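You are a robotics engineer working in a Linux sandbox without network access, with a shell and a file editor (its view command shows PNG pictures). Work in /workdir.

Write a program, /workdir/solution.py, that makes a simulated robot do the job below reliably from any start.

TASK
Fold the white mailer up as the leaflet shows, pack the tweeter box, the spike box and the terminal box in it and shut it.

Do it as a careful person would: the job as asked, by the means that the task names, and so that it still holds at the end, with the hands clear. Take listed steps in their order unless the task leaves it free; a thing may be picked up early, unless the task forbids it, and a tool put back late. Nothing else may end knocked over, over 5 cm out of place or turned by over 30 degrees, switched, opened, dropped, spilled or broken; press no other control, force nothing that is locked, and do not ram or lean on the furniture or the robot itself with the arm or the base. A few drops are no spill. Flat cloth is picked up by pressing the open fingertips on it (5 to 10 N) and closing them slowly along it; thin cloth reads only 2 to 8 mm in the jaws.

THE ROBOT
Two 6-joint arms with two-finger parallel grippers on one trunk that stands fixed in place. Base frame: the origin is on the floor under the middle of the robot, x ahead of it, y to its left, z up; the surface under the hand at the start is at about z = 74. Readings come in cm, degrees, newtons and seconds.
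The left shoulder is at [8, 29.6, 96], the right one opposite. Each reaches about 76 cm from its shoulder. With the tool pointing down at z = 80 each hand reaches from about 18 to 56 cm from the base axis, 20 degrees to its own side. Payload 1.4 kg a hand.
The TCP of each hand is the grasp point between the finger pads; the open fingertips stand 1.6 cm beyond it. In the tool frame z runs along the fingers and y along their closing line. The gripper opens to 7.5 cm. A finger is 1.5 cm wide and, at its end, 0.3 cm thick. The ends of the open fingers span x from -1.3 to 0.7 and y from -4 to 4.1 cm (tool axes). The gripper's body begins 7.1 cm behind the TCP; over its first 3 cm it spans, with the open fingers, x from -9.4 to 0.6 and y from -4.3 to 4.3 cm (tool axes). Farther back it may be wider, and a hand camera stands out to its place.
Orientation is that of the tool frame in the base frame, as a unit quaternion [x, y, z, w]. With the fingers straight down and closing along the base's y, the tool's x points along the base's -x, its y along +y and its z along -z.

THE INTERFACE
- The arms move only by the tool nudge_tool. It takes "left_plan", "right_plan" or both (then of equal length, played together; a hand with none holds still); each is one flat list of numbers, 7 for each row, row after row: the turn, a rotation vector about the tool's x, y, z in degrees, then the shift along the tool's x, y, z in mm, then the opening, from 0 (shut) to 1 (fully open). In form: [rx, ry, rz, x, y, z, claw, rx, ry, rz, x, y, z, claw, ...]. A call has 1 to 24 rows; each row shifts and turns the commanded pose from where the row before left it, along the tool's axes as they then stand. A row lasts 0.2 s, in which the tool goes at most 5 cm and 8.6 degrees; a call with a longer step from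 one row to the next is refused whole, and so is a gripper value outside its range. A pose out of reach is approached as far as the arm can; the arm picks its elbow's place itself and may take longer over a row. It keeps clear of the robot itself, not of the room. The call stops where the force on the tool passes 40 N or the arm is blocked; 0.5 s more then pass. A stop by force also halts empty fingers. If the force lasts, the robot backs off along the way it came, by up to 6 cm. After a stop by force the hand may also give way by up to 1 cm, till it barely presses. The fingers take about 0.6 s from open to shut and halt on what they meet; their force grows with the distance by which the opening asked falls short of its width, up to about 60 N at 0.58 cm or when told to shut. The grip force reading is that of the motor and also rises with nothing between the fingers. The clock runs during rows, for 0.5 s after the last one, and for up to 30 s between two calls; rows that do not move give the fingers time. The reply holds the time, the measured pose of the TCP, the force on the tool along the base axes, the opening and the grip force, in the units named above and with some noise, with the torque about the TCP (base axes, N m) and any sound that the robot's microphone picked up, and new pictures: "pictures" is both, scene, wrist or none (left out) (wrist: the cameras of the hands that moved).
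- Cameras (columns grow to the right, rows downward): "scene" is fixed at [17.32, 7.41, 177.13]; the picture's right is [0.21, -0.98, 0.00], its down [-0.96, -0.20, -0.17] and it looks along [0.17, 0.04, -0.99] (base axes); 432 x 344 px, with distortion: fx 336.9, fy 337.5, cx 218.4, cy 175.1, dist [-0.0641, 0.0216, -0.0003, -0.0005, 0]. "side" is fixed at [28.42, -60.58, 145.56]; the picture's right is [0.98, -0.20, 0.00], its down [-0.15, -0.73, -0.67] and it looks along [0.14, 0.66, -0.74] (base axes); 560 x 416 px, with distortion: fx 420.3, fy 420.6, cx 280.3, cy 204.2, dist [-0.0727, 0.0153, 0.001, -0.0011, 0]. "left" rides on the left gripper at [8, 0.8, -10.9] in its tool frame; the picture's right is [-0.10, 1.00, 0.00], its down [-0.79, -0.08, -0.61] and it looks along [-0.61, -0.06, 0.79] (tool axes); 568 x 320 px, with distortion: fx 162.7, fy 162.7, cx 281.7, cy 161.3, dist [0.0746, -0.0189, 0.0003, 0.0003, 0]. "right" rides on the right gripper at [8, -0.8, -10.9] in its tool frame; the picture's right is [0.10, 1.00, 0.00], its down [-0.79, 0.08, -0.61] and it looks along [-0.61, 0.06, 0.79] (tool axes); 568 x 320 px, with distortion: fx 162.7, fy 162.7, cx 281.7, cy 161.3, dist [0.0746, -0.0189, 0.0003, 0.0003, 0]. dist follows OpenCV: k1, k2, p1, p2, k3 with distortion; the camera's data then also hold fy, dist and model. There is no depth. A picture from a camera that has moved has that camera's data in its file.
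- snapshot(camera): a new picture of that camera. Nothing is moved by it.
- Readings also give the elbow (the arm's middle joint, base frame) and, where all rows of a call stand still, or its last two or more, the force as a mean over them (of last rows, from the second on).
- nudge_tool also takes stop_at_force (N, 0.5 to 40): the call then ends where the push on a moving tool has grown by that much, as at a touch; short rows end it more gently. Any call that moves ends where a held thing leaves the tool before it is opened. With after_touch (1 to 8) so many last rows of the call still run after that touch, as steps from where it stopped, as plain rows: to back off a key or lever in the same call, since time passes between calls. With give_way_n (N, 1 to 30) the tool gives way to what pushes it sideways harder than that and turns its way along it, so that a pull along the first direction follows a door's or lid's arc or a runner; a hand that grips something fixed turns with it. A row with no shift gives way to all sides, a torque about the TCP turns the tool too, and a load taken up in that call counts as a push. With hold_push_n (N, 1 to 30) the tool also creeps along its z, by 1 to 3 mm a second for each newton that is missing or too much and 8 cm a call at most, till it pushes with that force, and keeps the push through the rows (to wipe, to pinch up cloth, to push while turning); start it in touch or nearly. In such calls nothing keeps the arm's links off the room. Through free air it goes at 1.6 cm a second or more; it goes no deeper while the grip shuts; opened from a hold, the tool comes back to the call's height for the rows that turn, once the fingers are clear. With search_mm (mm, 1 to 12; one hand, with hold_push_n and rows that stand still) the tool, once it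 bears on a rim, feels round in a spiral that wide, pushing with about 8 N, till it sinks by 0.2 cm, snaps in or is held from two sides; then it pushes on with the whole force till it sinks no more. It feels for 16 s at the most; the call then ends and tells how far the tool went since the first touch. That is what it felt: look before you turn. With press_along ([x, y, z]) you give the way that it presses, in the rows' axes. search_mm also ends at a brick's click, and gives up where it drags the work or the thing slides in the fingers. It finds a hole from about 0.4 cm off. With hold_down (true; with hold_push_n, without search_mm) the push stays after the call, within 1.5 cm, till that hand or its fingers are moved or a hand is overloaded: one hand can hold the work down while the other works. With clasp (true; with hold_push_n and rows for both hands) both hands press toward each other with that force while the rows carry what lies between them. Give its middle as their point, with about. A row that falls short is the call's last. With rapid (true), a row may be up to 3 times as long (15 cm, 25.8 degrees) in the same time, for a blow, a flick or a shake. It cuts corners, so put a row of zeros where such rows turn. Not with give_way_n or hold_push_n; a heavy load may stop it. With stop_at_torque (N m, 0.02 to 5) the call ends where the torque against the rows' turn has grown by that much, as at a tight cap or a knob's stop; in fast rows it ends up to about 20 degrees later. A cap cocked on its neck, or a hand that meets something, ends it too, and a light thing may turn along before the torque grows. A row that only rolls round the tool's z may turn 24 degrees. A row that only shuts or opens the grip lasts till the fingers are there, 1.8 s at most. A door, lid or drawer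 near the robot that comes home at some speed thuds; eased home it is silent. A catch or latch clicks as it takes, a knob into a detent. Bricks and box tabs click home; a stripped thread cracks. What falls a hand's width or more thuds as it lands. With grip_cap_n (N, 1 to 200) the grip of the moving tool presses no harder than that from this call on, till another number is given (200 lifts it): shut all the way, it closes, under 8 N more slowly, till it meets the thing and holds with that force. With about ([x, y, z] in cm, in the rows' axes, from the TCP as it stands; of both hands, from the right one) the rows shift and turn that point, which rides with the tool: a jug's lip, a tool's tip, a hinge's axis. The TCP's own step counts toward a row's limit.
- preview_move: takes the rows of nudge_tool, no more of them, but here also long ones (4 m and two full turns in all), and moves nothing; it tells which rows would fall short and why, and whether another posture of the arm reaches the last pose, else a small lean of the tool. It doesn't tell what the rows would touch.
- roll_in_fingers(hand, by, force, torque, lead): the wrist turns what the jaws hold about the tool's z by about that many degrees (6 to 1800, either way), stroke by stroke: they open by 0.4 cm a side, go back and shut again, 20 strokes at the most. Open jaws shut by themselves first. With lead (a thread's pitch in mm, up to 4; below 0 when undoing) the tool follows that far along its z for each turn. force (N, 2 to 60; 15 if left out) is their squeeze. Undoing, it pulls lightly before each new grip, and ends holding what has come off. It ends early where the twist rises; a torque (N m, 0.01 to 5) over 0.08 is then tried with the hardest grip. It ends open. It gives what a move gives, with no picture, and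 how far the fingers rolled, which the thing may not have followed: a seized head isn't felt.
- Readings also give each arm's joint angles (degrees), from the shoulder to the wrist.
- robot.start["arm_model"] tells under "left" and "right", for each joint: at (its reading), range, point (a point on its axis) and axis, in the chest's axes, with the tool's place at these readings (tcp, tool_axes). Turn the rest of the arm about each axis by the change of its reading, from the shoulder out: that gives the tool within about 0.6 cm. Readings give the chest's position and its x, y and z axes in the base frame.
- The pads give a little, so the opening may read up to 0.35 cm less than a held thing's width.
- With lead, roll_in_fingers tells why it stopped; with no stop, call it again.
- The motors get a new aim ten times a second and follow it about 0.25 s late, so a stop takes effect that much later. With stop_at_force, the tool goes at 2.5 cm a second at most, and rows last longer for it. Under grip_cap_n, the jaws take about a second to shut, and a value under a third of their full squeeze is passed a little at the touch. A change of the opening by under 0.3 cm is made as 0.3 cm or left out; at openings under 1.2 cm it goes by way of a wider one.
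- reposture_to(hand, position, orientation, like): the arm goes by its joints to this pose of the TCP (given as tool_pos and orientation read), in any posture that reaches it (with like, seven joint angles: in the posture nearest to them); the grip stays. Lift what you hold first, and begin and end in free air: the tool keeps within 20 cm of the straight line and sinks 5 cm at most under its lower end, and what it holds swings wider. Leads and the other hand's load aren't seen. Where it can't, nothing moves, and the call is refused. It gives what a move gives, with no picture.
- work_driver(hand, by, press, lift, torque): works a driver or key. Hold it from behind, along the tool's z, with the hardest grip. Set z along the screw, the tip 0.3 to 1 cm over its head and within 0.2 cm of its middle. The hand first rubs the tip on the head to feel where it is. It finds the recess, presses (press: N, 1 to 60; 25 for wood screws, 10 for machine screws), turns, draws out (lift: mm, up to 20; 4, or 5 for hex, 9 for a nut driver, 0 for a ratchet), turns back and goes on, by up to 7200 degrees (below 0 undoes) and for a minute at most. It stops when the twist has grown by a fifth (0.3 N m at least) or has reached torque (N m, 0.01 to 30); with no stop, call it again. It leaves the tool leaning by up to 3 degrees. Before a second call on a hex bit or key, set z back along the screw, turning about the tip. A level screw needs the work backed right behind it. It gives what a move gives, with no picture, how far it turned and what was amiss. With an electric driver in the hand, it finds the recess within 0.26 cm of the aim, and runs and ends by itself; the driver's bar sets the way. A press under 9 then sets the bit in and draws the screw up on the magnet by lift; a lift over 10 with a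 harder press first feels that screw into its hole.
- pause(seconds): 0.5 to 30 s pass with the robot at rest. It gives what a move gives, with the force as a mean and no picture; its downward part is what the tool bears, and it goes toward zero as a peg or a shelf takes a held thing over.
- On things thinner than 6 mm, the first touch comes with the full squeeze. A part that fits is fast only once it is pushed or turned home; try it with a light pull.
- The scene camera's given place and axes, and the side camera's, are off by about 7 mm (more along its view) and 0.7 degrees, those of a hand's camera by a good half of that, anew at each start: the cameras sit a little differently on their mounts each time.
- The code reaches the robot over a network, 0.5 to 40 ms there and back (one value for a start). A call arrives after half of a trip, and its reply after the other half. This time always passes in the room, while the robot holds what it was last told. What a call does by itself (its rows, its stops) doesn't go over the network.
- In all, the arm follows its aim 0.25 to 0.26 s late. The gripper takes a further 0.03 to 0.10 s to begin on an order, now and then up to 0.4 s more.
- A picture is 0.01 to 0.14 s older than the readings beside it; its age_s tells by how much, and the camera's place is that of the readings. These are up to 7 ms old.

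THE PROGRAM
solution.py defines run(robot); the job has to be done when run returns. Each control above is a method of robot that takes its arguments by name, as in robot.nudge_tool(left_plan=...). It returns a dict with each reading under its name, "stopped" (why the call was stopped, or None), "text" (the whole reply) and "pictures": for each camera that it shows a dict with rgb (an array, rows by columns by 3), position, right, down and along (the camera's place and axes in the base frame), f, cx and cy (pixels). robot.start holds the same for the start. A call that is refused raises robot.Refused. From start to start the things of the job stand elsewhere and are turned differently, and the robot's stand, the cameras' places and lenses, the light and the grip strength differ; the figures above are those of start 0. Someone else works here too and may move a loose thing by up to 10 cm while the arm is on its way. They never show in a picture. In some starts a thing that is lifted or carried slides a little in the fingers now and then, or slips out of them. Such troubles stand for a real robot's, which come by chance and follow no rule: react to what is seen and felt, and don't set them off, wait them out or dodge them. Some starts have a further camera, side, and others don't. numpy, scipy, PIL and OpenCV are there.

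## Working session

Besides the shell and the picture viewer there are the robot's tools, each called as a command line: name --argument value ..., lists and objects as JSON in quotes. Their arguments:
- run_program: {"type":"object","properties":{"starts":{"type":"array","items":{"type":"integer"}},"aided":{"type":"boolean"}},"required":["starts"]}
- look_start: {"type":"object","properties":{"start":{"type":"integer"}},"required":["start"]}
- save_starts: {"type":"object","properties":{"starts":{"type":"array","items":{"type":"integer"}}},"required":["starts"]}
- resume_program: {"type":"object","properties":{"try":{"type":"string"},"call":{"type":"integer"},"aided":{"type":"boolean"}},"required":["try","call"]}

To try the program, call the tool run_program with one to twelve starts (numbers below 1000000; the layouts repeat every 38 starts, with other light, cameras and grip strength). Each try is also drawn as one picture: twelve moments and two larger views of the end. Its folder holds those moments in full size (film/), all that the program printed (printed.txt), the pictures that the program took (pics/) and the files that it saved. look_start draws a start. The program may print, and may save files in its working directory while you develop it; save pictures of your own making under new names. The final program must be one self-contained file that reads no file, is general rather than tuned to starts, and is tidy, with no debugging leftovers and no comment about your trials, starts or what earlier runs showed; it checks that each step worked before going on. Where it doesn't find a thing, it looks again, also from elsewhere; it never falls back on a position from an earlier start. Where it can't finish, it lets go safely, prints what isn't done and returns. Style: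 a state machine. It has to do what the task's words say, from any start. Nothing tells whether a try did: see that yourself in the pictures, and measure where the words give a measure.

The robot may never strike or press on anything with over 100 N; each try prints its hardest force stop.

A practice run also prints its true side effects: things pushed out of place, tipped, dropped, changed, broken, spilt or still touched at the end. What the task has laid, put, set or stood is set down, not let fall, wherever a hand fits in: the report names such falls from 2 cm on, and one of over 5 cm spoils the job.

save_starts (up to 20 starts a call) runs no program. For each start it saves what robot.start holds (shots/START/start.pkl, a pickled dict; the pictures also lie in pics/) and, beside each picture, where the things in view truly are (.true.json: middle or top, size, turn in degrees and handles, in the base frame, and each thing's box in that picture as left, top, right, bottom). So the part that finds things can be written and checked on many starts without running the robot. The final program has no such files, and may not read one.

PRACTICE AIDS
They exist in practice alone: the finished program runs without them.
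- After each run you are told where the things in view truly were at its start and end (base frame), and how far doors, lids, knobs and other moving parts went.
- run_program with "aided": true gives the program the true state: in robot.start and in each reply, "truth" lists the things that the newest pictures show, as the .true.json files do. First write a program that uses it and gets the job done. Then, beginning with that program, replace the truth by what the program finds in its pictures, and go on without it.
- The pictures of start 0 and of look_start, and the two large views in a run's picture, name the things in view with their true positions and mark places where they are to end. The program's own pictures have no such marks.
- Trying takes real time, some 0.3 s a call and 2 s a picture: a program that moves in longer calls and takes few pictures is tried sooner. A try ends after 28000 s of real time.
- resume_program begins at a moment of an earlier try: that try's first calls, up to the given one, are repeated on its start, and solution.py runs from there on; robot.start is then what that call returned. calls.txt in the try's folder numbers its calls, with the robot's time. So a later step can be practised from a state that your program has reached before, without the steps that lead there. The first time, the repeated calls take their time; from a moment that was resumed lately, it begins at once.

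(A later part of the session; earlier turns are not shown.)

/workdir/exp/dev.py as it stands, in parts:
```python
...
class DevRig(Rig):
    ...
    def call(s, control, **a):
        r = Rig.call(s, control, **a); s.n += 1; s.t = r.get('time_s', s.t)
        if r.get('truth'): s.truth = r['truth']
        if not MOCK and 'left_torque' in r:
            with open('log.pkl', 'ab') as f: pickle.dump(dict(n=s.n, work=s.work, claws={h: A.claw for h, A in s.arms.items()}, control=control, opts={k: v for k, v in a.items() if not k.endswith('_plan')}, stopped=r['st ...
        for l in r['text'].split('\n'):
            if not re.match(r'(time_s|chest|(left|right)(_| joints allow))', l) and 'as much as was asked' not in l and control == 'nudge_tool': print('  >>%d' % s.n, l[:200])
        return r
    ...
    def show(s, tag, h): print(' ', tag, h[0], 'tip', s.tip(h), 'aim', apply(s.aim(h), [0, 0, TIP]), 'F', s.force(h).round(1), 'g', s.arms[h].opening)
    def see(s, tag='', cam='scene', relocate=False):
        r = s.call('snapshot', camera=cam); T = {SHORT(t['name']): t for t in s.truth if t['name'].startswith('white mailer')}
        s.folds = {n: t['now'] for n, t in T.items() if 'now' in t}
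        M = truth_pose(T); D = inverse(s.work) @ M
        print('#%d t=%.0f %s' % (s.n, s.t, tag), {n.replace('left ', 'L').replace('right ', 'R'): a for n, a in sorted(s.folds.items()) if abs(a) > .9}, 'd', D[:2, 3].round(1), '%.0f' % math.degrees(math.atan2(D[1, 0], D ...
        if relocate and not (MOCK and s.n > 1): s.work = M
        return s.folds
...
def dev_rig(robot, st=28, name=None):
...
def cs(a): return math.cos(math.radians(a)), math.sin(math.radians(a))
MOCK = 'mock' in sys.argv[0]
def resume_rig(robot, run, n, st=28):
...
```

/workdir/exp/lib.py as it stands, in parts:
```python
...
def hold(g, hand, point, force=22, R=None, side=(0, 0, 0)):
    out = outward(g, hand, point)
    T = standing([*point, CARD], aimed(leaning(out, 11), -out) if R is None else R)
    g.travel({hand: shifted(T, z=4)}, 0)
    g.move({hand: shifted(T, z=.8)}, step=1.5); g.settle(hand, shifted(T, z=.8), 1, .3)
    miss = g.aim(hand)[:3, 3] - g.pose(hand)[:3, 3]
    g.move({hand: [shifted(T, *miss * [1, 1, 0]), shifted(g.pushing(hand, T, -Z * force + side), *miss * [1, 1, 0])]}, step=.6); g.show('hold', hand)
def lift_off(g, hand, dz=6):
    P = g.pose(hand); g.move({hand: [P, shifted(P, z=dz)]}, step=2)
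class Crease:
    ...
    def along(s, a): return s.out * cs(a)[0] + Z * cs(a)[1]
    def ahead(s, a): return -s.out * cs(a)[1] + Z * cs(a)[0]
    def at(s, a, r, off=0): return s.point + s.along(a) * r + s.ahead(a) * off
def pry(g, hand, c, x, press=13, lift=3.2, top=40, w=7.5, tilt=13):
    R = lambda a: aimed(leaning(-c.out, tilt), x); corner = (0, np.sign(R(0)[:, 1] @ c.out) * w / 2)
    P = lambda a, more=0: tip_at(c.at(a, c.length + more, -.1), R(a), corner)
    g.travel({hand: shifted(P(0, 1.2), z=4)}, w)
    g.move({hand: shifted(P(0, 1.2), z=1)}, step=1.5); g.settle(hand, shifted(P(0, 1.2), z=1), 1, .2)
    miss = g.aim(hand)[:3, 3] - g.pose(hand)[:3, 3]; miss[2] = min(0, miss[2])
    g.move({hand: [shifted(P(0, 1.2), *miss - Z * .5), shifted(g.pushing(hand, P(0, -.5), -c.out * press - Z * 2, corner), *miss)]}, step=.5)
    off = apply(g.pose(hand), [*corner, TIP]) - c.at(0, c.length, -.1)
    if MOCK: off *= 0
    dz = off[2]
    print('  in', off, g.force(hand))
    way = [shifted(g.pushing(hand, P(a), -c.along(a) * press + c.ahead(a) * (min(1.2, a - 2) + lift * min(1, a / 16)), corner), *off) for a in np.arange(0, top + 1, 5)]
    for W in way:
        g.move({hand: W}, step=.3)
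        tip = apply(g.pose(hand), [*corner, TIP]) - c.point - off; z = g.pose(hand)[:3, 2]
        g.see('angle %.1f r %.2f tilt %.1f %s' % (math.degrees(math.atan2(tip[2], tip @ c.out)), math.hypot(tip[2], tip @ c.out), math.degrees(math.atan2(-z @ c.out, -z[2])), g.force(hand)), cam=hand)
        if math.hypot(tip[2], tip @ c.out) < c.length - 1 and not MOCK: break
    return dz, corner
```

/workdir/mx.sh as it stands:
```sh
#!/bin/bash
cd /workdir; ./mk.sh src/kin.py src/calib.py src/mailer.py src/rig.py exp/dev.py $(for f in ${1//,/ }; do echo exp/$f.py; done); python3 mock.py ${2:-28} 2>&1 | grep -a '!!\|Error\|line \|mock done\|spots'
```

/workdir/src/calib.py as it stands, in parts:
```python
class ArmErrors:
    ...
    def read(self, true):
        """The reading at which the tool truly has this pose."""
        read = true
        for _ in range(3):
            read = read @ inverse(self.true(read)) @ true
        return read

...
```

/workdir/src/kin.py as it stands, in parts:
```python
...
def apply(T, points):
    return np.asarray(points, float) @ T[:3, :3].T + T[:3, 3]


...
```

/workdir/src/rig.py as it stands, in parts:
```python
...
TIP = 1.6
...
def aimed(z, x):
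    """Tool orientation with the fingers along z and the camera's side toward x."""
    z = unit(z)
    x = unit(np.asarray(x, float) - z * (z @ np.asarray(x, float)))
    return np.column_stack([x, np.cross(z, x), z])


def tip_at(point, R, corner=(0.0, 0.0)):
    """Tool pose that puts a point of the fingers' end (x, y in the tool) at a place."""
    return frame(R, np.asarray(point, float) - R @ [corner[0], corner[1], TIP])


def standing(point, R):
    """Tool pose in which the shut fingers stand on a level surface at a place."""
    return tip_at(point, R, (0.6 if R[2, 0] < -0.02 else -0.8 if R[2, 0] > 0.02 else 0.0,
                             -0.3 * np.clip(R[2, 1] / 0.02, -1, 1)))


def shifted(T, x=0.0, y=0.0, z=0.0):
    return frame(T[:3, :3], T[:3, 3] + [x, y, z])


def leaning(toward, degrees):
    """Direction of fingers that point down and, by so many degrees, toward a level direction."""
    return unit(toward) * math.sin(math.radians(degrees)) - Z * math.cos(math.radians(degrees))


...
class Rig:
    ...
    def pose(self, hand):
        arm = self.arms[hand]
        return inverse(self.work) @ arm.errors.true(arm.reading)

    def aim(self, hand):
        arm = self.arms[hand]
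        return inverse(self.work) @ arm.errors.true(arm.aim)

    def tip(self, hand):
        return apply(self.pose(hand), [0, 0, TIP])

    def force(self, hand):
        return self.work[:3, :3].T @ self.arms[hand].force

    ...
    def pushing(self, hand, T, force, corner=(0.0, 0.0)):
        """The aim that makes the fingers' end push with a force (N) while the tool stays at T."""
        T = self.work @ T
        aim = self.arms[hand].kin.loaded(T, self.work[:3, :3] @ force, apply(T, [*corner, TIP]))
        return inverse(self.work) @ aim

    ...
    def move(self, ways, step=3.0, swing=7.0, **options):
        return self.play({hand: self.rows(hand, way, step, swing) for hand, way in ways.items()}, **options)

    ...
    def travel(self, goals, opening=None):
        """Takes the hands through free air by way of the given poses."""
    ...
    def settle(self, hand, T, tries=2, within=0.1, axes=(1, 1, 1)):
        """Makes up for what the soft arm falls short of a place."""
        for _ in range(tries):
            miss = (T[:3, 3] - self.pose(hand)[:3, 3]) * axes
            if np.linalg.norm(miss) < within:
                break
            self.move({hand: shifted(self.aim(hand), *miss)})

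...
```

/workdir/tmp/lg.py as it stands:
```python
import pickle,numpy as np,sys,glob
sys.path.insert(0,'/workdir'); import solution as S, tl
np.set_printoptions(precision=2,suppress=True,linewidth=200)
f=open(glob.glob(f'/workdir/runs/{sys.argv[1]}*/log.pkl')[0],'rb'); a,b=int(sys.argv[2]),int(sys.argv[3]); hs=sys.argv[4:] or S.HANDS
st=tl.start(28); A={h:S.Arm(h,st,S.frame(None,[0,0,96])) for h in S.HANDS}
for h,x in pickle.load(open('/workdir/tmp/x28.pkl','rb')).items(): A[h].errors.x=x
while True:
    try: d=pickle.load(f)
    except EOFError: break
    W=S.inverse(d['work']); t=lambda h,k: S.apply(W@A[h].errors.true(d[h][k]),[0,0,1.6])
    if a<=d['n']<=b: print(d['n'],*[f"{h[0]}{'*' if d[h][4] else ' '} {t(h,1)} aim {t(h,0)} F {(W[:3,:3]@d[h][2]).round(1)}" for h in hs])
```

resume_program --try "036_start28" --call 62 --aided true

```text
start 28: the program ran to its end; ended at 164 s after 30 calls; force stops 0; side effects: mailer is still touched; picture: runs/037_start28/film.png
truly, at the start (base frame, cm): white mailer middle [35.5, 1.8, 74.1], turned -90.0 degrees; tweeter box middle [50.2, 34.7, 74.9], turned 11.0 degrees; white mailer inside top [35.9, 1.8, 74.3], turned -90.0 degrees; spike box middle [58.6, -23.6, 74.8], turned 80.0 degrees; terminal box middle [41.7, -29.9, 74.8], turned 43.0 degrees; white mailer left outer wall middle [35.4, 15.8, 74.1], turned to -0.0 degrees (shut 90.0, open 0.0); white mailer left front ear middle [26.0, 14.4, 74.1], turned to -0.0 degrees (shut 90.0, open 0.0); white mailer left wall top middle [35.4, 19.8, 74.1], turned to 0.0 degrees (shut 90.0, open 0.0); red lead middle [36.4, -63.0, 74.3]; white mailer front wall middle [25.9, 1.8, 74.1], turned to -0.0 degrees (shut 90.0, open 0.0); white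 mailer left back ear middle [44.8, 14.5, 74.1], turned to 0.0 degrees (shut 90.0, open 0.0); white mailer left inner wall middle [35.4, 23.7, 74.1], turned to 0.0 degrees (shut 90.0, open 0.0); white mailer back wall middle [45.0, 1.8, 74.1], turned to -0.0 degrees (shut 90.0, open 0.0); red plug middle [48.8, -60.6, 74.7], turned -90.0 degrees; red plug middle [48.8, -65.4, 74.7], turned -90.0 degrees; white mailer right front ear middle [26.1, -10.9, 74.1], turned to -0.0 degrees (shut 90.0, open 0.0)
truly, at the end (base frame, cm): white mailer middle [35.6, -3.6, 74.1], turned -1.0 degrees; tweeter box middle [50.2, 34.7, 74.9], turned 11.0 degrees; white mailer inside top [35.6, -3.2, 74.3], turned -1.0 degrees; spike box middle [58.6, -23.6, 74.8], turned 80.0 degrees; terminal box middle [41.7, -29.9, 74.8], turned 43.0 degrees; white mailer front wall middle [35.5, -10.0, 77.7], turned to 82.0 degrees (shut 90.0, open 0.0); white mailer back wall middle [35.7, 6.0, 74.2], turned to 0.0 degrees (shut 90.0, open 0.0); white mailer left back ear middle [23.1, 6.0, 74.2], turned to 0.1 degrees (shut 90.0, open 0.0); white mailer left front ear middle [22.9, -10.2, 77.6], turned to -8.6 degrees (shut 90.0, open 0.0); white mailer left outer wall middle [21.6, -3.4, 74.2], turned to 0.0 degrees (shut 90.0, open 0.0); white mailer lid middle [35.9, 15.3, 74.2], turned to -0.0 degrees (shut 90.0, open 0.0); white mailer left wall top middle [17.6, -3.3, 74.2], turned to -0.0 degrees (shut 90.0, open 0.0); white mailer right front ear middle [48.1, -10.6, 77.6], turned to -8.6 degrees (shut 90.0, open 0.0); white mailer right back ear middle [48.4, 5.6, 74.2], turned to 0.1 degrees (shut 90.0, open 0.0); white mailer left lid wing middle [23.9, 15.5, 74.2], turned to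 0.1 degrees (shut 90.0, open 0.0); white mailer right outer wall middle [49.6, -3.8, 74.2], turned to 0.0 degrees (shut 90.0, open 0.0)
truly, parts that move: white mailer left outer wall turns from 90 (shut) to 0 (open) degrees: -0 at the start, -0 to 0.2 on the way, 0 at the end; white mailer left front ear turns from 90 (shut) to 0 (open) degrees: -0 at the start, -21.3 to 0.1 on the way, -8.6 at the end; white mailer left wall top turns from 90 (shut) to 0 (open) degrees: 0 at the start, 0 to 0 on the way, -0 at the end; white mailer front wall turns from 90 (shut) to 0 (open) degrees: -0 at the start, -0 to 145.2 on the way, 82 at the end; white mailer left back ear turns from 90 (shut) to 0 (open) degrees: 0 at the start, 0 to 0.1 on the way, 0.1 at the end; white mailer left inner wall turns from 90 (shut) to 0 (open) degrees: 0 at the start, 0 to 0 on the way, 0 at the end; white mailer back wall turns from 90 (shut) to 0 (open) degrees: -0 at the start, -0 to 0.1 on the way, 0 at the end; white mailer right front ear turns from 90 (shut) to 0 (open) degrees: -0 at the start, -21.3 to -0 on the way, -8.6 at the end
#65 t=106 a70 F_t -2.5 r 5.8 {'front': 69.2} d [0. 0.] 0 
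#67 t=108 rel 1.3 {'front': 37.0} d [0. 0.] 0 
#69 t=111 a95 F_t -2.2 r 5.7 {'front': 89.3} d [0. 0.] 0 
#71 t=113 rel 0.7 {'front': 43.2} d [0. 0.] 0 
#73 t=116 a115 F_t -2.8 r 5.2 {'front': 106.2} d [0. 0.] 0 
#75 t=119 rel 1.4 {'front': 52.2} d [0. 0.] 0 
#77 t=122 a135 F_t -2.5 r 5.1 {'front': 127.6} d [0. 0.] 0 
#79 t=125 rel 0.4 {'front': 63.8} d [0. 0.] 0 
#82 t=148 a135 F_t -2.6 r 5.3 {'front': 127.9} d [0. 0.] 0 
#84 t=151 rel 2.0 {'front': 75.6} d [0. 0.] 0 
#86 t=154 a155 F_t -8.9 r 5.2 {'front': 138.3, 'Lfront ear': -5.8, 'Rfront ear': -5.8} d [0. 0.] 0 
#88 t=158 rel 0.0 {'front': 78.3, 'Lfront ear': -1.1, 'Rfront ear': -1.1} d [0. 0.] 0 
#90 t=161 a175 F_t -13.7 r 4.7 {'front': 145.2, 'Lfront ear': -21.3, 'Rfront ear': -21.3} d [0. 0.] 0 
#92 t=164 rel 1.6 {'front': 82.0, 'Lfront ear': -8.6, 'Rfront ear': -8.6} d [0. 0.] -0
```

```bash
cd /workdir && cat > exp/f6.py <<'E'
def run(robot):
    g = resume_rig(robot, '037', 84); h = 'right'
    c = Crease((-3, -5.9), -Y, 7.25); dz = .28
    tilt = lambda a: np.interp(a, [0, 90, 150], [52, 55, 35])
    P = lambda a, r=5.2: shifted(tip_at(c.at(a, r, -.3), aimed(leaning(Y, tilt(a)), -X)), z=dz)
    W = lambda a: g.pushing(h, P(a), c.ahead(a) * 3.5)
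    a0 = 70
    for a, wait in ((135, 10), (135, 20), (135, 30), (135, 30)):
        g.move({h: [W(k) for k in range(int(a0), a - 4, 8)] + [W(a)]}, step=1.2)
        g.call('pause', seconds=wait)
        g.see('a%d F_t %.1f' % (a, g.force(h) @ c.ahead(a)), cam=h)
        back = 62
        g.move({h: [P(k) for k in np.arange(a, back, -10)] + [P(back)]}, step=1.5); a0 = g.see('rel', cam=h).get('front', back)
    R = aimed(leaning(X, 10), -X); w = 7.5
    I = lambda x, y, w=7.5, z=3.5: tip_at([x, y - w / 2, z], R)
    g.move({h: [shifted(g.aim(h), y=-3, z=4)]}); g.travel({h: [I(14, -9, z=10), I(14, -9)]}, 7.5); g.see('rest', cam=h)
    arc = lambda a: I(10 + 4.3 * cs(a)[0] + .7 * cs(a)[1], -6 + 4.3 * cs(a)[1] - .8 * cs(a)[0])
    g.move({h: [arc(k) for k in range(-10, 136, 15)]}, step=1); g.see('ear 135', cam=h)
    g.move({h: [(I(7.2, -4, 4), 4)]}, step=.5); g.see('ear 4', cam=h)
    g.move({h: [(I(7, -5, 1.8), 1.8)]}, step=.5); g.see('ear 1.8', cam=h)
    g.move({h: [(I(7, -5.6, .6), 0), 0, 0]}, step=.5, grip_cap_n=15); g.see('ear 0', cam=h); g.show('', h)
    g.move({h: [4, shifted(g.aim(h), z=8)]}); g.see('rel', cam=h)
    g.call('pause', seconds=20); g.see('20 s', cam=h)
E
./mx.sh lib,f6
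```

```text
mock done 15 calls 37.7
```

resume_program --try "037_start28" --call 84 --aided true

```text
start 28: the program ran to its end; ended at 297 s after 35 calls; force stops 0; side effects: mailer is still touched; picture: runs/038_start28/film.png
truly, at the start (base frame, cm): white mailer middle [35.5, 1.8, 74.1], turned -90.0 degrees; tweeter box middle [50.2, 34.7, 74.9], turned 11.0 degrees; white mailer inside top [35.9, 1.8, 74.3], turned -90.0 degrees; spike box middle [58.6, -23.6, 74.8], turned 80.0 degrees; terminal box middle [41.7, -29.9, 74.8], turned 43.0 degrees; white mailer left outer wall middle [35.4, 15.8, 74.1], turned to -0.0 degrees (shut 90.0, open 0.0); white mailer left front ear middle [26.0, 14.4, 74.1], turned to -0.0 degrees (shut 90.0, open 0.0); white mailer left wall top middle [35.4, 19.8, 74.1], turned to 0.0 degrees (shut 90.0, open 0.0); red lead middle [36.4, -63.0, 74.3]; white mailer front wall middle [25.9, 1.8, 74.1], turned to -0.0 degrees (shut 90.0, open 0.0); white mailer left back ear middle [44.8, 14.5, 74.1], turned to 0.0 degrees (shut 90.0, open 0.0); white mailer left inner wall middle [35.4, 23.7, 74.1], turned to 0.0 degrees (shut 90.0, open 0.0); white mailer back wall middle [45.0, 1.8, 74.1], turned to -0.0 degrees (shut 90.0, open 0.0); red plug middle [48.8, -60.6, 74.7], turned -90.0 degrees; red plug middle [48.8, -65.4, 74.7], turned -90.0 degrees; white mailer right front ear middle [26.1, -10.9, 74.1], turned to -0.0 degrees (shut 90.0, open 0.0)
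truly, at the end (base frame, cm): white mailer middle [35.6, -3.6, 74.1], turned -1.0 degrees; tweeter box middle [50.2, 34.7, 74.9], turned 11.0 degrees; white mailer inside top [35.6, -3.2, 74.3], turned -1.0 degrees; spike box middle [58.6, -23.6, 74.8], turned 80.0 degrees; terminal box middle [41.7, -29.9, 74.8], turned 43.0 degrees; white mailer back wall middle [35.7, 5.9, 74.2], turned to 0.0 degrees (shut 90.0, open 0.0); white mailer left back ear middle [23.1, 5.9, 74.2], turned to 0.5 degrees (shut 90.0, open 0.0); white mailer right front ear middle [48.1, -10.4, 77.6], turned to 3.3 degrees (shut 90.0, open 0.0); white mailer left outer wall middle [21.6, -3.5, 74.2], turned to 0.4 degrees (shut 90.0, open 0.0); white mailer front wall middle [35.5, -10.4, 77.7], turned to 76.2 degrees (shut 90.0, open 0.0); white mailer left front ear middle [22.8, -10.2, 77.6], turned to 0.0 degrees (shut 90.0, open 0.0); white mailer lid middle [35.8, 15.3, 74.2], turned to -0.0 degrees (shut 90.0, open 0.0); white mailer left wall top middle [17.6, -3.4, 74.2], turned to -0.0 degrees (shut 90.0, open 0.0); white mailer right outer wall middle [49.6, -3.8, 74.2], turned to 0.0 degrees (shut 90.0, open 0.0); white mailer right back ear middle [48.3, 5.6, 74.2], turned to 0.0 degrees (shut 90.0, open 0.0); white mailer left lid wing middle [23.9, 15.4, 74.2], turned to 0.4 degrees (shut 90.0, open 0.0)
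truly, parts that move: white mailer left outer wall turns from 90 (shut) to 0 (open) degrees: -0 at the start, -0 to 0.6 on the way, 0.4 at the end; white mailer left front ear turns from 90 (shut) to 0 (open) degrees: -0 at the start, -0 to 0.1 on the way, 0 at the end; white mailer left wall top turns from 90 (shut) to 0 (open) degrees: 0 at the start, 0 to 0 on the way, -0 at the end; white mailer front wall turns from 90 (shut) to 0 (open) degrees: -0 at the start, -0 to 128.7 on the way, 76.2 at the end; white mailer left back ear turns from 90 (shut) to 0 (open) degrees: 0 at the start, 0 to 0.5 on the way, 0.5 at the end; white mailer left inner wall turns from 90 (shut) to 0 (open) degrees: 0 at the start, 0 to 0 on the way, 0 at the end; white mailer back wall turns from 90 (shut) to 0 (open) degrees: -0 at the start, -0 to -0 on the way, 0 at the end; white mailer right front ear turns from 90 (shut) to 0 (open) degrees: -0 at the start, -0 to 15.9 on the way, 3.3 at the end
#87 t=164 a135 F_t -3.1 {'front': 127.6} d [0. 0.] 0 
#89 t=167 rel {'front': 75.6} d [0. 0.] -0 
#92 t=190 a135 F_t -1.7 {'front': 128.5} d [ 0. -0.] 0 
#94 t=192 rel {'front': 76.0} d [ 0. -0.] 0 
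#97 t=225 a135 F_t -2.1 {'front': 127.0} d [ 0. -0.] 0 
#99 t=228 rel {'front': 76.0} d [ 0. -0.] 0 
#102 t=260 a135 F_t -2.6 {'front': 128.7} d [ 0. -0.] 0 
#104 t=263 rel {'front': 76.2} d [ 0. -0.] 0 
#107 t=266 rest {'front': 76.2} d [ 0. -0.] 0 
#109 t=271 ear 135 {'front': 102.9, 'Rfront ear': 15.9, 'Router': -1.8, 'Rtop': 1.4} d [ 0. -0.] 0 
#111 t=272 ear 4 {'front': 102.5, 'Rfront ear': 12.0, 'Rtop': 1.2} d [-0. -0.] 0 
#113 t=273 ear 1.8 {'front': 100.5, 'Rfront ear': 3.3, 'Rtop': 1.2} d [-0. -0.] 0 
#115 t=275 ear 0 {'front': 94.0, 'Rfront ear': 3.3, 'Rtop': 1.2} d [-0. -0.] 0 
   r tip [ 7.9  -6.31  4.24] aim [ 7.  -5.9  3.5] F [ 1.5 -0.1  0.8] g 0.0
#117 t=277 rel {'front': 76.3, 'Rfront ear': 3.3} d [-0. -0.] 0 
#119 t=297 20 s {'front': 76.2, 'Rfront ear': 3.3} d [-0. -0.] 0
```

```bash
cd /workdir && python3 - <<'E'
s=open('exp/lib.py').read()
a=s.index('def pry(')
s=s[:a]+'''def angle_of(c, p):
    v = p - c.point; return math.degrees(math.atan2(v[2], v @ c.out)), math.hypot(v[2], v @ c.out)
def pry(g, hand, c, x, press, lift, top, tilt=13, give=0, w=7.5, da=5, debug=False):
    R = lambda a: aimed(leaning(-c.out, tilt - give * a), x); corner = (0, np.sign(R(0)[:, 1] @ c.out) * w / 2)
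    P = lambda a, more=0: tip_at(c.at(a, c.length + more, -.1), R(a), corner)
    g.travel({hand: shifted(P(0, 1.2), z=4)}, w)
    g.move({hand: shifted(P(0, 1.2), z=1)}, step=1.5); g.settle(hand, shifted(P(0, 1.2), z=1), 1, .2)
    miss = g.aim(hand)[:3, 3] - g.pose(hand)[:3, 3]; miss[2] = min(0, miss[2])
    g.move({hand: [shifted(P(0, 1.2), *miss - Z * .5), shifted(g.pushing(hand, P(0, -.5), -c.out * max(press, 7) - Z * 2, corner), *miss)]}, step=.5)
    off = apply(g.pose(hand), [*corner, TIP]) - c.at(0, c.length, -.1)
    if MOCK: off *= 0
    print('  in', off, g.force(hand))
    way = [shifted(g.pushing(hand, P(a), -c.along(a) * press + c.ahead(a) * (min(1.2, a - 2) + lift * min(1, a / 16)), corner), *off) for a in np.arange(0, top + 1, da)]
    for W in way if debug else [way]:
        g.move({hand: W}, step=.7)
        a, r = angle_of(c, apply(g.pose(hand), [*corner, TIP]) - off)
        if debug: g.see('angle %.1f r %.2f %s' % (a, r, g.force(hand)), cam=hand)
    print('  pried %.1f r %.2f' % (a, r), g.force(hand))
    return off[2], a
'''
open('exp/lib.py','w').write(s)
E
cat > exp/f7.py <<'E'
def front(g):
    h = 'right'
    g.travel({h: standing([-3, -15, 6], aimed(-Z, -X))}, 0)
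    hold(g, 'left', (-3, 3.5), 27, aimed(leaning(-Y + .2 * X, 28), -X), side=-Y * 5)
    c = Crease((-3, -5.9), -Y, 7.25)
    dz, a = pry(g, h, c, -X, 13, 3.2, 45)
    tilt = lambda a: np.interp(a, [0, 90, 150], [52, 55, 35])
    P = lambda a, r=5.2: shifted(tip_at(c.at(a, r, -.3), aimed(leaning(Y, tilt(a)), -X)), z=dz)
    W = lambda a: g.pushing(h, P(a), c.ahead(a) * np.interp(a, [130, 150], [3.5, 14]))
    here = g.pose(h)
    g.move({h: [here, shifted(here, *c.along(a) * 1.5), (P(8, 9), 0), P(9, 5.5)]}, step=1.2)
    g.move({h: [W(a) for a in range(20, 151, 10)]}, step=1.2); g.call('pause', seconds=4); g.see('over %.0f r %.1f %s' % (*angle_of(c, g.tip(h) - Z * dz), g.force(h)), cam=h)
    g.move({h: [P(a) for a in range(140, 59, -20)] + [P(60, 9)]}, step=2); g.see('front', cam=h)
def run(robot):
    g = dev_rig(robot, name='A')
    front(g)
    lift_off(g, 'left', 4); g.travel({'left': standing([-3, 28, 10], aimed(-Z, -X)), 'right': standing([-3, -9, 11], aimed(leaning(Y, 15), -X))})
    hold(g, 'right', (-3, -.5), 18, aimed(leaning(Y, 15), -X))
    g.see(relocate=not MOCK)
    c = Crease((-3, 5.9), Y, 25.4)
    dz, a = pry(g, 'left', c, -X, 5, .9, 40, give=.5, debug=True)
E
./mx.sh lib,f7
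```

```text
mock done 29 calls 54.3
```

resume_program --try "024_start28" --call 21 --aided true

```text
start 28: the program ran to its end; ended at 99 s after 45 calls; force stops 0; side effects: mailer is still touched; picture: runs/039_start28/film.png
truly, at the start (base frame, cm): white mailer middle [35.5, 1.8, 74.1], turned -90.0 degrees; tweeter box middle [50.2, 34.7, 74.9], turned 11.0 degrees; white mailer inside top [35.9, 1.8, 74.3], turned -90.0 degrees; spike box middle [58.6, -23.6, 74.8], turned 80.0 degrees; terminal box middle [41.7, -29.9, 74.8], turned 43.0 degrees; white mailer left outer wall middle [35.4, 15.8, 74.1], turned to -0.0 degrees (shut 90.0, open 0.0); white mailer left front ear middle [26.0, 14.4, 74.1], turned to -0.0 degrees (shut 90.0, open 0.0); white mailer left wall top middle [35.4, 19.8, 74.1], turned to 0.0 degrees (shut 90.0, open 0.0); red lead middle [36.4, -63.0, 74.3]; white mailer front wall middle [25.9, 1.8, 74.1], turned to -0.0 degrees (shut 90.0, open 0.0); white mailer left back ear middle [44.8, 14.5, 74.1], turned to 0.0 degrees (shut 90.0, open 0.0); white mailer left inner wall middle [35.4, 23.7, 74.1], turned to 0.0 degrees (shut 90.0, open 0.0); white mailer back wall middle [45.0, 1.8, 74.1], turned to -0.0 degrees (shut 90.0, open 0.0); red plug middle [48.8, -60.6, 74.7], turned -90.0 degrees; red plug middle [48.8, -65.4, 74.7], turned -90.0 degrees; white mailer right front ear middle [26.1, -10.9, 74.1], turned to -0.0 degrees (shut 90.0, open 0.0)
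truly, at the end (base frame, cm): white mailer middle [35.5, -3.6, 74.1], turned -1.0 degrees; tweeter box middle [50.2, 34.7, 74.9], turned 11.0 degrees; white mailer inside top [35.6, -3.2, 74.3], turned -1.0 degrees; spike box middle [58.6, -23.6, 74.8], turned 80.0 degrees; terminal box middle [41.7, -29.9, 74.8], turned 43.0 degrees; white mailer front wall middle [35.4, -10.1, 77.7], turned to 81.2 degrees (shut 90.0, open 0.0); white mailer left front ear middle [22.8, -9.9, 77.6], turned to -0.9 degrees (shut 90.0, open 0.0); white mailer left outer wall middle [21.5, -3.4, 74.2], turned to 0.0 degrees (shut 90.0, open 0.0); white mailer back wall middle [35.7, 5.9, 74.2], turned to 0.1 degrees (shut 90.0, open 0.0); white mailer left back ear middle [23.1, 6.0, 74.2], turned to 0.1 degrees (shut 90.0, open 0.0); white mailer left wall top middle [17.6, -3.3, 74.2], turned to 0.0 degrees (shut 90.0, open 0.0); white mailer right front ear middle [48.1, -10.3, 77.6], turned to -0.9 degrees (shut 90.0, open 0.0); white mailer right outer wall middle [49.5, -3.9, 74.1], turned to 0.0 degrees (shut 90.0, open 0.0); white mailer lid middle [35.9, 15.3, 74.2], turned to -0.1 degrees (shut 90.0, open 0.0); white mailer left inner wall middle [13.6, -3.2, 74.2], turned to 0.0 degrees (shut 90.0, open 0.0); white mailer right back ear middle [48.4, 5.6, 74.2], turned to 0.1 degrees (shut 90.0, open 0.0)
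truly, parts that move: white mailer left outer wall turns from 90 (shut) to 0 (open) degrees: -0 at the start, -0.3 to 0.1 on the way, 0 at the end; white mailer left front ear turns from 90 (shut) to 0 (open) degrees: -0 at the start, -13.6 to 0.1 on the way, -0.9 at the end; white mailer left wall top turns from 90 (shut) to 0 (open) degrees: 0 at the start, 0 to 0 on the way, 0 at the end; white mailer front wall turns from 90 (shut) to 0 (open) degrees: -0 at the start, -0 to 141.6 on the way, 81.2 at the end; white mailer left back ear turns from 90 (shut) to 0 (open) degrees: 0 at the start, 0 to 0.1 on the way, 0.1 at the end; white mailer left inner wall turns from 90 (shut) to 0 (open) degrees: 0 at the start, 0 to 0 on the way, 0 at the end; white mailer back wall turns from 90 (shut) to 0 (open) degrees: -0 at the start, -0.1 to 13 on the way, 0.1 at the end; white mailer right front ear turns from 90 (shut) to 0 (open) degrees: -0 at the start, -13.6 to -0 on the way, -0.9 at the end
  hold l tip [-3.14  3.78 -0.27] aim [-7.59  9.34 -6.17] F [ 1.4  5.9 27.1] g 0.0
  in [0.06 0.63 0.29] [ -0.34 -14.11   4.3 ]
  pried 47.2 r 7.26 [-0.62 -9.91  5.4 ]
#35 t=70 over 143 r 5.0 [ 0.2 -5.3  7.8] {'front': 141.6, 'Lfront ear': -13.6, 'Rfront ear': -13.6} d [-0.  0.] -0 
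#37 t=72 front {'front': 81.2} d [-0.  0.] -0 
  hold r tip [-3.54 -1.09  0.36] aim [-5.86 -4.42 -3.63] F [ 1.6  0.6 17. ] g 0.0
#44 t=82  {'front': 81.2} d [-0.  0.] -0 
  in [ 0.01 -0.57 -0.04] [-1.87  8.26  3.3 ]
#50 t=89 angle -0.2 r 25.47 [1.59 5.43 1.8 ] {'front': 81.2} d [0. 0.] 0 
#52 t=91 angle 4.6 r 25.46 [ 0.92  4.02 -1.5 ] {'back': 2.6, 'front': 81.2, 'lid': 3.0} d [0. 0.] 0 
#54 t=92 angle 9.6 r 25.43 [ 0.79  5.12 -1.3 ] {'back': 5.0, 'front': 81.2, 'lid': 6.0, 'tuck': 2.1} d [0. 0.] 0 
#56 t=93 angle 14.3 r 25.38 [ 0.88  5.92 -0.6 ] {'back': 7.4, 'front': 81.2, 'lid': 8.7, 'tuck': 3.5} d [0. 0.] 0 
#58 t=94 angle 19.4 r 25.29 [2.49 5.35 0.  ] {'back': 10.1, 'front': 81.2, 'lid': 11.8, 'tuck': 5.1} d [-0. -0.] 0 
#60 t=96 angle 24.7 r 25.20 [-0.4   4.99  1.1 ] {'back': 13.0, 'front': 81.2, 'lid': 14.6, 'tuck': 6.4} d [-0. -0.] 0 
#62 t=97 angle 31.0 r 23.26 [-0.42  0.89 -1.  ] {'front': 81.2} d [-0. -0.] 0 
#64 t=98 angle 37.0 r 22.98 [-0.01  0.7  -0.1 ] {'front': 81.2} d [-0. -0.] 0 
#66 t=99 angle 42.7 r 23.20 [-1.31  0.37 -0.6 ] {'front': 81.2} d [-0. -0.] 0 
  pried 42.7 r 23.20 [-1.31  0.37 -0.6 ]
```

```bash
cd /workdir && cat > exp/f8.py <<'E'
def run(robot):
    g = resume_rig(robot, '039', 40)
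    hold(g, 'right', (-3, 0), 27, aimed(leaning(Y, 15), -X), side=Y * 4)
    g.see(relocate=not MOCK)
    c = Crease((-3, 12.6), Y, 18.7)
    dz, a = pry(g, 'left', c, -X, 10, 1.1, 40, give=.5, debug=True)
    h = 'left'; here = g.pose(h)
    g.move({h: [here, shifted(here, *c.along(a) * 2.5)]}, step=1.2); g.see('rel', cam=h)
E
sed -n '38,45p' runs/039_start28/calls.txt; python3 tmp/lg.py 039 37 44; ./mx.sh lib,f8
```

```text
38 74.4 s nudge_tool
39 76.3 s nudge_tool
40 77.7 s nudge_tool
41 78.8 s nudge_tool
42 79.5 s nudge_tool
43 82.3 s nudge_tool
44 82.3 s snapshot
45 83.3 s nudge_tool
38 l* [-3.59  3.9   3.25] aim [-3.18  3.78  3.74] F [ 1.3  0.2 -0.7] r  [ -3.04 -10.4    8.07] aim [ -3.   -10.66   8.08] F [ 0.8 -0.7  0. ]
39 l* [-3.46 27.69 10.14] aim [-3. 28. 10.] F [-1.5 -0.3  0. ] r* [-3.05 -8.66 11.22] aim [-3.   -8.71 11.08] F [-0.3 -1.  -1.1]
40 l  [-3.44 27.69 10.15] aim [-3. 28. 10.] F [-0.5 -0.1 -0.7] r* [-2.94 -0.24  5.36] aim [-3.   -0.21  4.38] F [-1.3 -1.2  0. ]
41 l  [-3.43 27.69 10.16] aim [-3. 28. 10.] F [-0.3  0.3  0.2] r* [-2.46 -0.06  2.33] aim [-3.   -0.21  1.18] F [-1.2 -0.5  0.4]
42 l  [-3.42 27.69 10.15] aim [-3. 28. 10.] F [-0.3 -0.2  0.2] r* [-2.85 -0.02  1.17] aim [-3.53 -0.34  0.03] F [ 1.2 -0.1  1. ]
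43 l  [-3.4  27.69 10.16] aim [-3. 28. 10.] F [-0.1  1.2  0.8] r* [-3.54 -1.09  0.36] aim [-5.86 -4.42 -3.63] F [ 1.6  0.6 17. ]
mock done 16 calls 21.600000000000005
```

resume_program --try "039_start28" --call 40 --aided true

```text
start 28: the program ran to its end; ended at 102 s after 29 calls; force stops 0; side effects: mailer is still touched; picture: runs/040_start28/film.png
truly, at the start (base frame, cm): white mailer middle [35.5, 1.8, 74.1], turned -90.0 degrees; tweeter box middle [50.2, 34.7, 74.9], turned 11.0 degrees; white mailer inside top [35.9, 1.8, 74.3], turned -90.0 degrees; spike box middle [58.6, -23.6, 74.8], turned 80.0 degrees; terminal box middle [41.7, -29.9, 74.8], turned 43.0 degrees; white mailer left outer wall middle [35.4, 15.8, 74.1], turned to -0.0 degrees (shut 90.0, open 0.0); white mailer left front ear middle [26.0, 14.4, 74.1], turned to -0.0 degrees (shut 90.0, open 0.0); white mailer left wall top middle [35.4, 19.8, 74.1], turned to 0.0 degrees (shut 90.0, open 0.0); red lead middle [36.4, -63.0, 74.3]; white mailer front wall middle [25.9, 1.8, 74.1], turned to -0.0 degrees (shut 90.0, open 0.0); white mailer left back ear middle [44.8, 14.5, 74.1], turned to 0.0 degrees (shut 90.0, open 0.0); white mailer left inner wall middle [35.4, 23.7, 74.1], turned to 0.0 degrees (shut 90.0, open 0.0); white mailer back wall middle [45.0, 1.8, 74.1], turned to -0.0 degrees (shut 90.0, open 0.0); red plug middle [48.8, -60.6, 74.7], turned -90.0 degrees; red plug middle [48.8, -65.4, 74.7], turned -90.0 degrees; white mailer right front ear middle [26.1, -10.9, 74.1], turned to -0.0 degrees (shut 90.0, open 0.0)
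truly, at the end (base frame, cm): white mailer middle [35.5, -3.6, 74.1], turned -1.0 degrees; tweeter box middle [50.2, 34.7, 74.9], turned 11.0 degrees; white mailer inside top [35.6, -3.2, 74.3], turned -1.0 degrees; spike box middle [58.6, -23.6, 74.8], turned 80.0 degrees; terminal box middle [41.7, -29.9, 74.8], turned 43.0 degrees; white mailer front wall middle [35.4, -10.1, 77.7], turned to 81.2 degrees (shut 90.0, open 0.0); white mailer back wall middle [35.7, 5.9, 74.1], turned to 0.0 degrees (shut 90.0, open 0.0); white mailer left outer wall middle [21.5, -3.4, 74.2], turned to 0.0 degrees (shut 90.0, open 0.0); white mailer left front ear middle [22.8, -9.9, 77.6], turned to -0.9 degrees (shut 90.0, open 0.0); white mailer tuck flap middle [36.0, 24.1, 76.8], turned to 0.4 degrees (shut 90.0, open 0.0); white mailer left back ear middle [23.1, 6.0, 74.2], turned to 0.1 degrees (shut 90.0, open 0.0); white mailer lid middle [35.9, 15.2, 75.2], turned to 10.1 degrees (shut 90.0, open 0.0); white mailer left wall top middle [17.6, -3.3, 74.2], turned to 0.0 degrees (shut 90.0, open 0.0); white mailer right front ear middle [48.1, -10.3, 77.6], turned to -0.9 degrees (shut 90.0, open 0.0); white mailer left lid wing middle [24.0, 15.4, 75.2], turned to 0.1 degrees (shut 90.0, open 0.0); white mailer right outer wall middle [49.5, -3.9, 74.1], turned to 0.0 degrees (shut 90.0, open 0.0)
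truly, parts that move: white mailer left outer wall turns from 90 (shut) to 0 (open) degrees: -0 at the start, -0.3 to 0.1 on the way, 0 at the end; white mailer left front ear turns from 90 (shut) to 0 (open) degrees: -0 at the start, -13.6 to 0.1 on the way, -0.9 at the end; white mailer left wall top turns from 90 (shut) to 0 (open) degrees: 0 at the start, 0 to 0 on the way, 0 at the end; white mailer front wall turns from 90 (shut) to 0 (open) degrees: -0 at the start, -0 to 141.6 on the way, 81.2 at the end; white mailer left back ear turns from 90 (shut) to 0 (open) degrees: 0 at the start, 0 to 0.1 on the way, 0.1 at the end; white mailer left inner wall turns from 90 (shut) to 0 (open) degrees: 0 at the start, 0 to 0 on the way, 0 at the end; white mailer back wall turns from 90 (shut) to 0 (open) degrees: -0 at the start, -0.1 to 4.9 on the way, 0 at the end; white mailer right front ear turns from 90 (shut) to 0 (open) degrees: -0 at the start, -13.6 to -0 on the way, -0.9 at the end
  hold r tip [-3.46 -0.32  0.28] aim [-6.15 -3.63 -5.07] F [ 1.4 -4.  24.5] g 0.0
#45 t=83  {'front': 81.2} d [-0.  0.] -0 
  in [-0.05 -0.63 -0.07] [ 1.17 10.93  3.1 ]
#51 t=91 angle -0.2 r 18.67 [ 0.07 11.1   3.  ] {'front': 81.2} d [0. 0.] 0 
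#53 t=92 angle 4.1 r 18.70 [ 0.09 10.   -1.5 ] {'back': 1.4, 'front': 81.2, 'lid': 2.4} d [0. 0.] 0 
#55 t=93 angle 9.2 r 18.73 [ 0.4   9.51 -0.2 ] {'back': 2.5, 'front': 81.2, 'lid': 5.4, 'tuck': 2.2} d [0. 0.] 0 
#57 t=94 angle 14.2 r 18.74 [-0.63 10.99  1.2 ] {'back': 3.4, 'front': 81.2, 'lid': 8.5, 'tuck': 4.7} d [0. 0.] 0 
#59 t=95 angle 19.4 r 18.75 [-0.71 10.29  1.3 ] {'back': 4.3, 'front': 81.2, 'lid': 11.7, 'tuck': 7.4} d [-0. -0.] 0 
#61 t=97 angle 24.1 r 18.75 [-0.92 10.58  2.4 ] {'back': 4.9, 'front': 81.2, 'lid': 14.9, 'tuck': 9.8} d [-0. -0.] 0 
#63 t=98 angle 28.9 r 18.68 [0.1 9.6 3.3] {'back': 3.5, 'front': 81.2, 'lid': 21.8, 'tuck': 10.4} d [-0. -0.] 0 
#65 t=99 angle 34.7 r 18.45 [-1.68  8.47  3.8 ] {'front': 81.2, 'lid': 32.7, 'tuck': 10.4} d [-0. -0.] 0 
#67 t=100 angle 40.2 r 18.40 [-0.27  8.3   4.5 ] {'front': 81.2, 'lid': 38.4, 'tuck': 10.4} d [-0. -0.] 0 
  pried 40.2 r 18.40 [-0.27  8.3   4.5 ]
#69 t=102 rel {'front': 81.2, 'lid': 10.1} d [-0. -0.] 0
```

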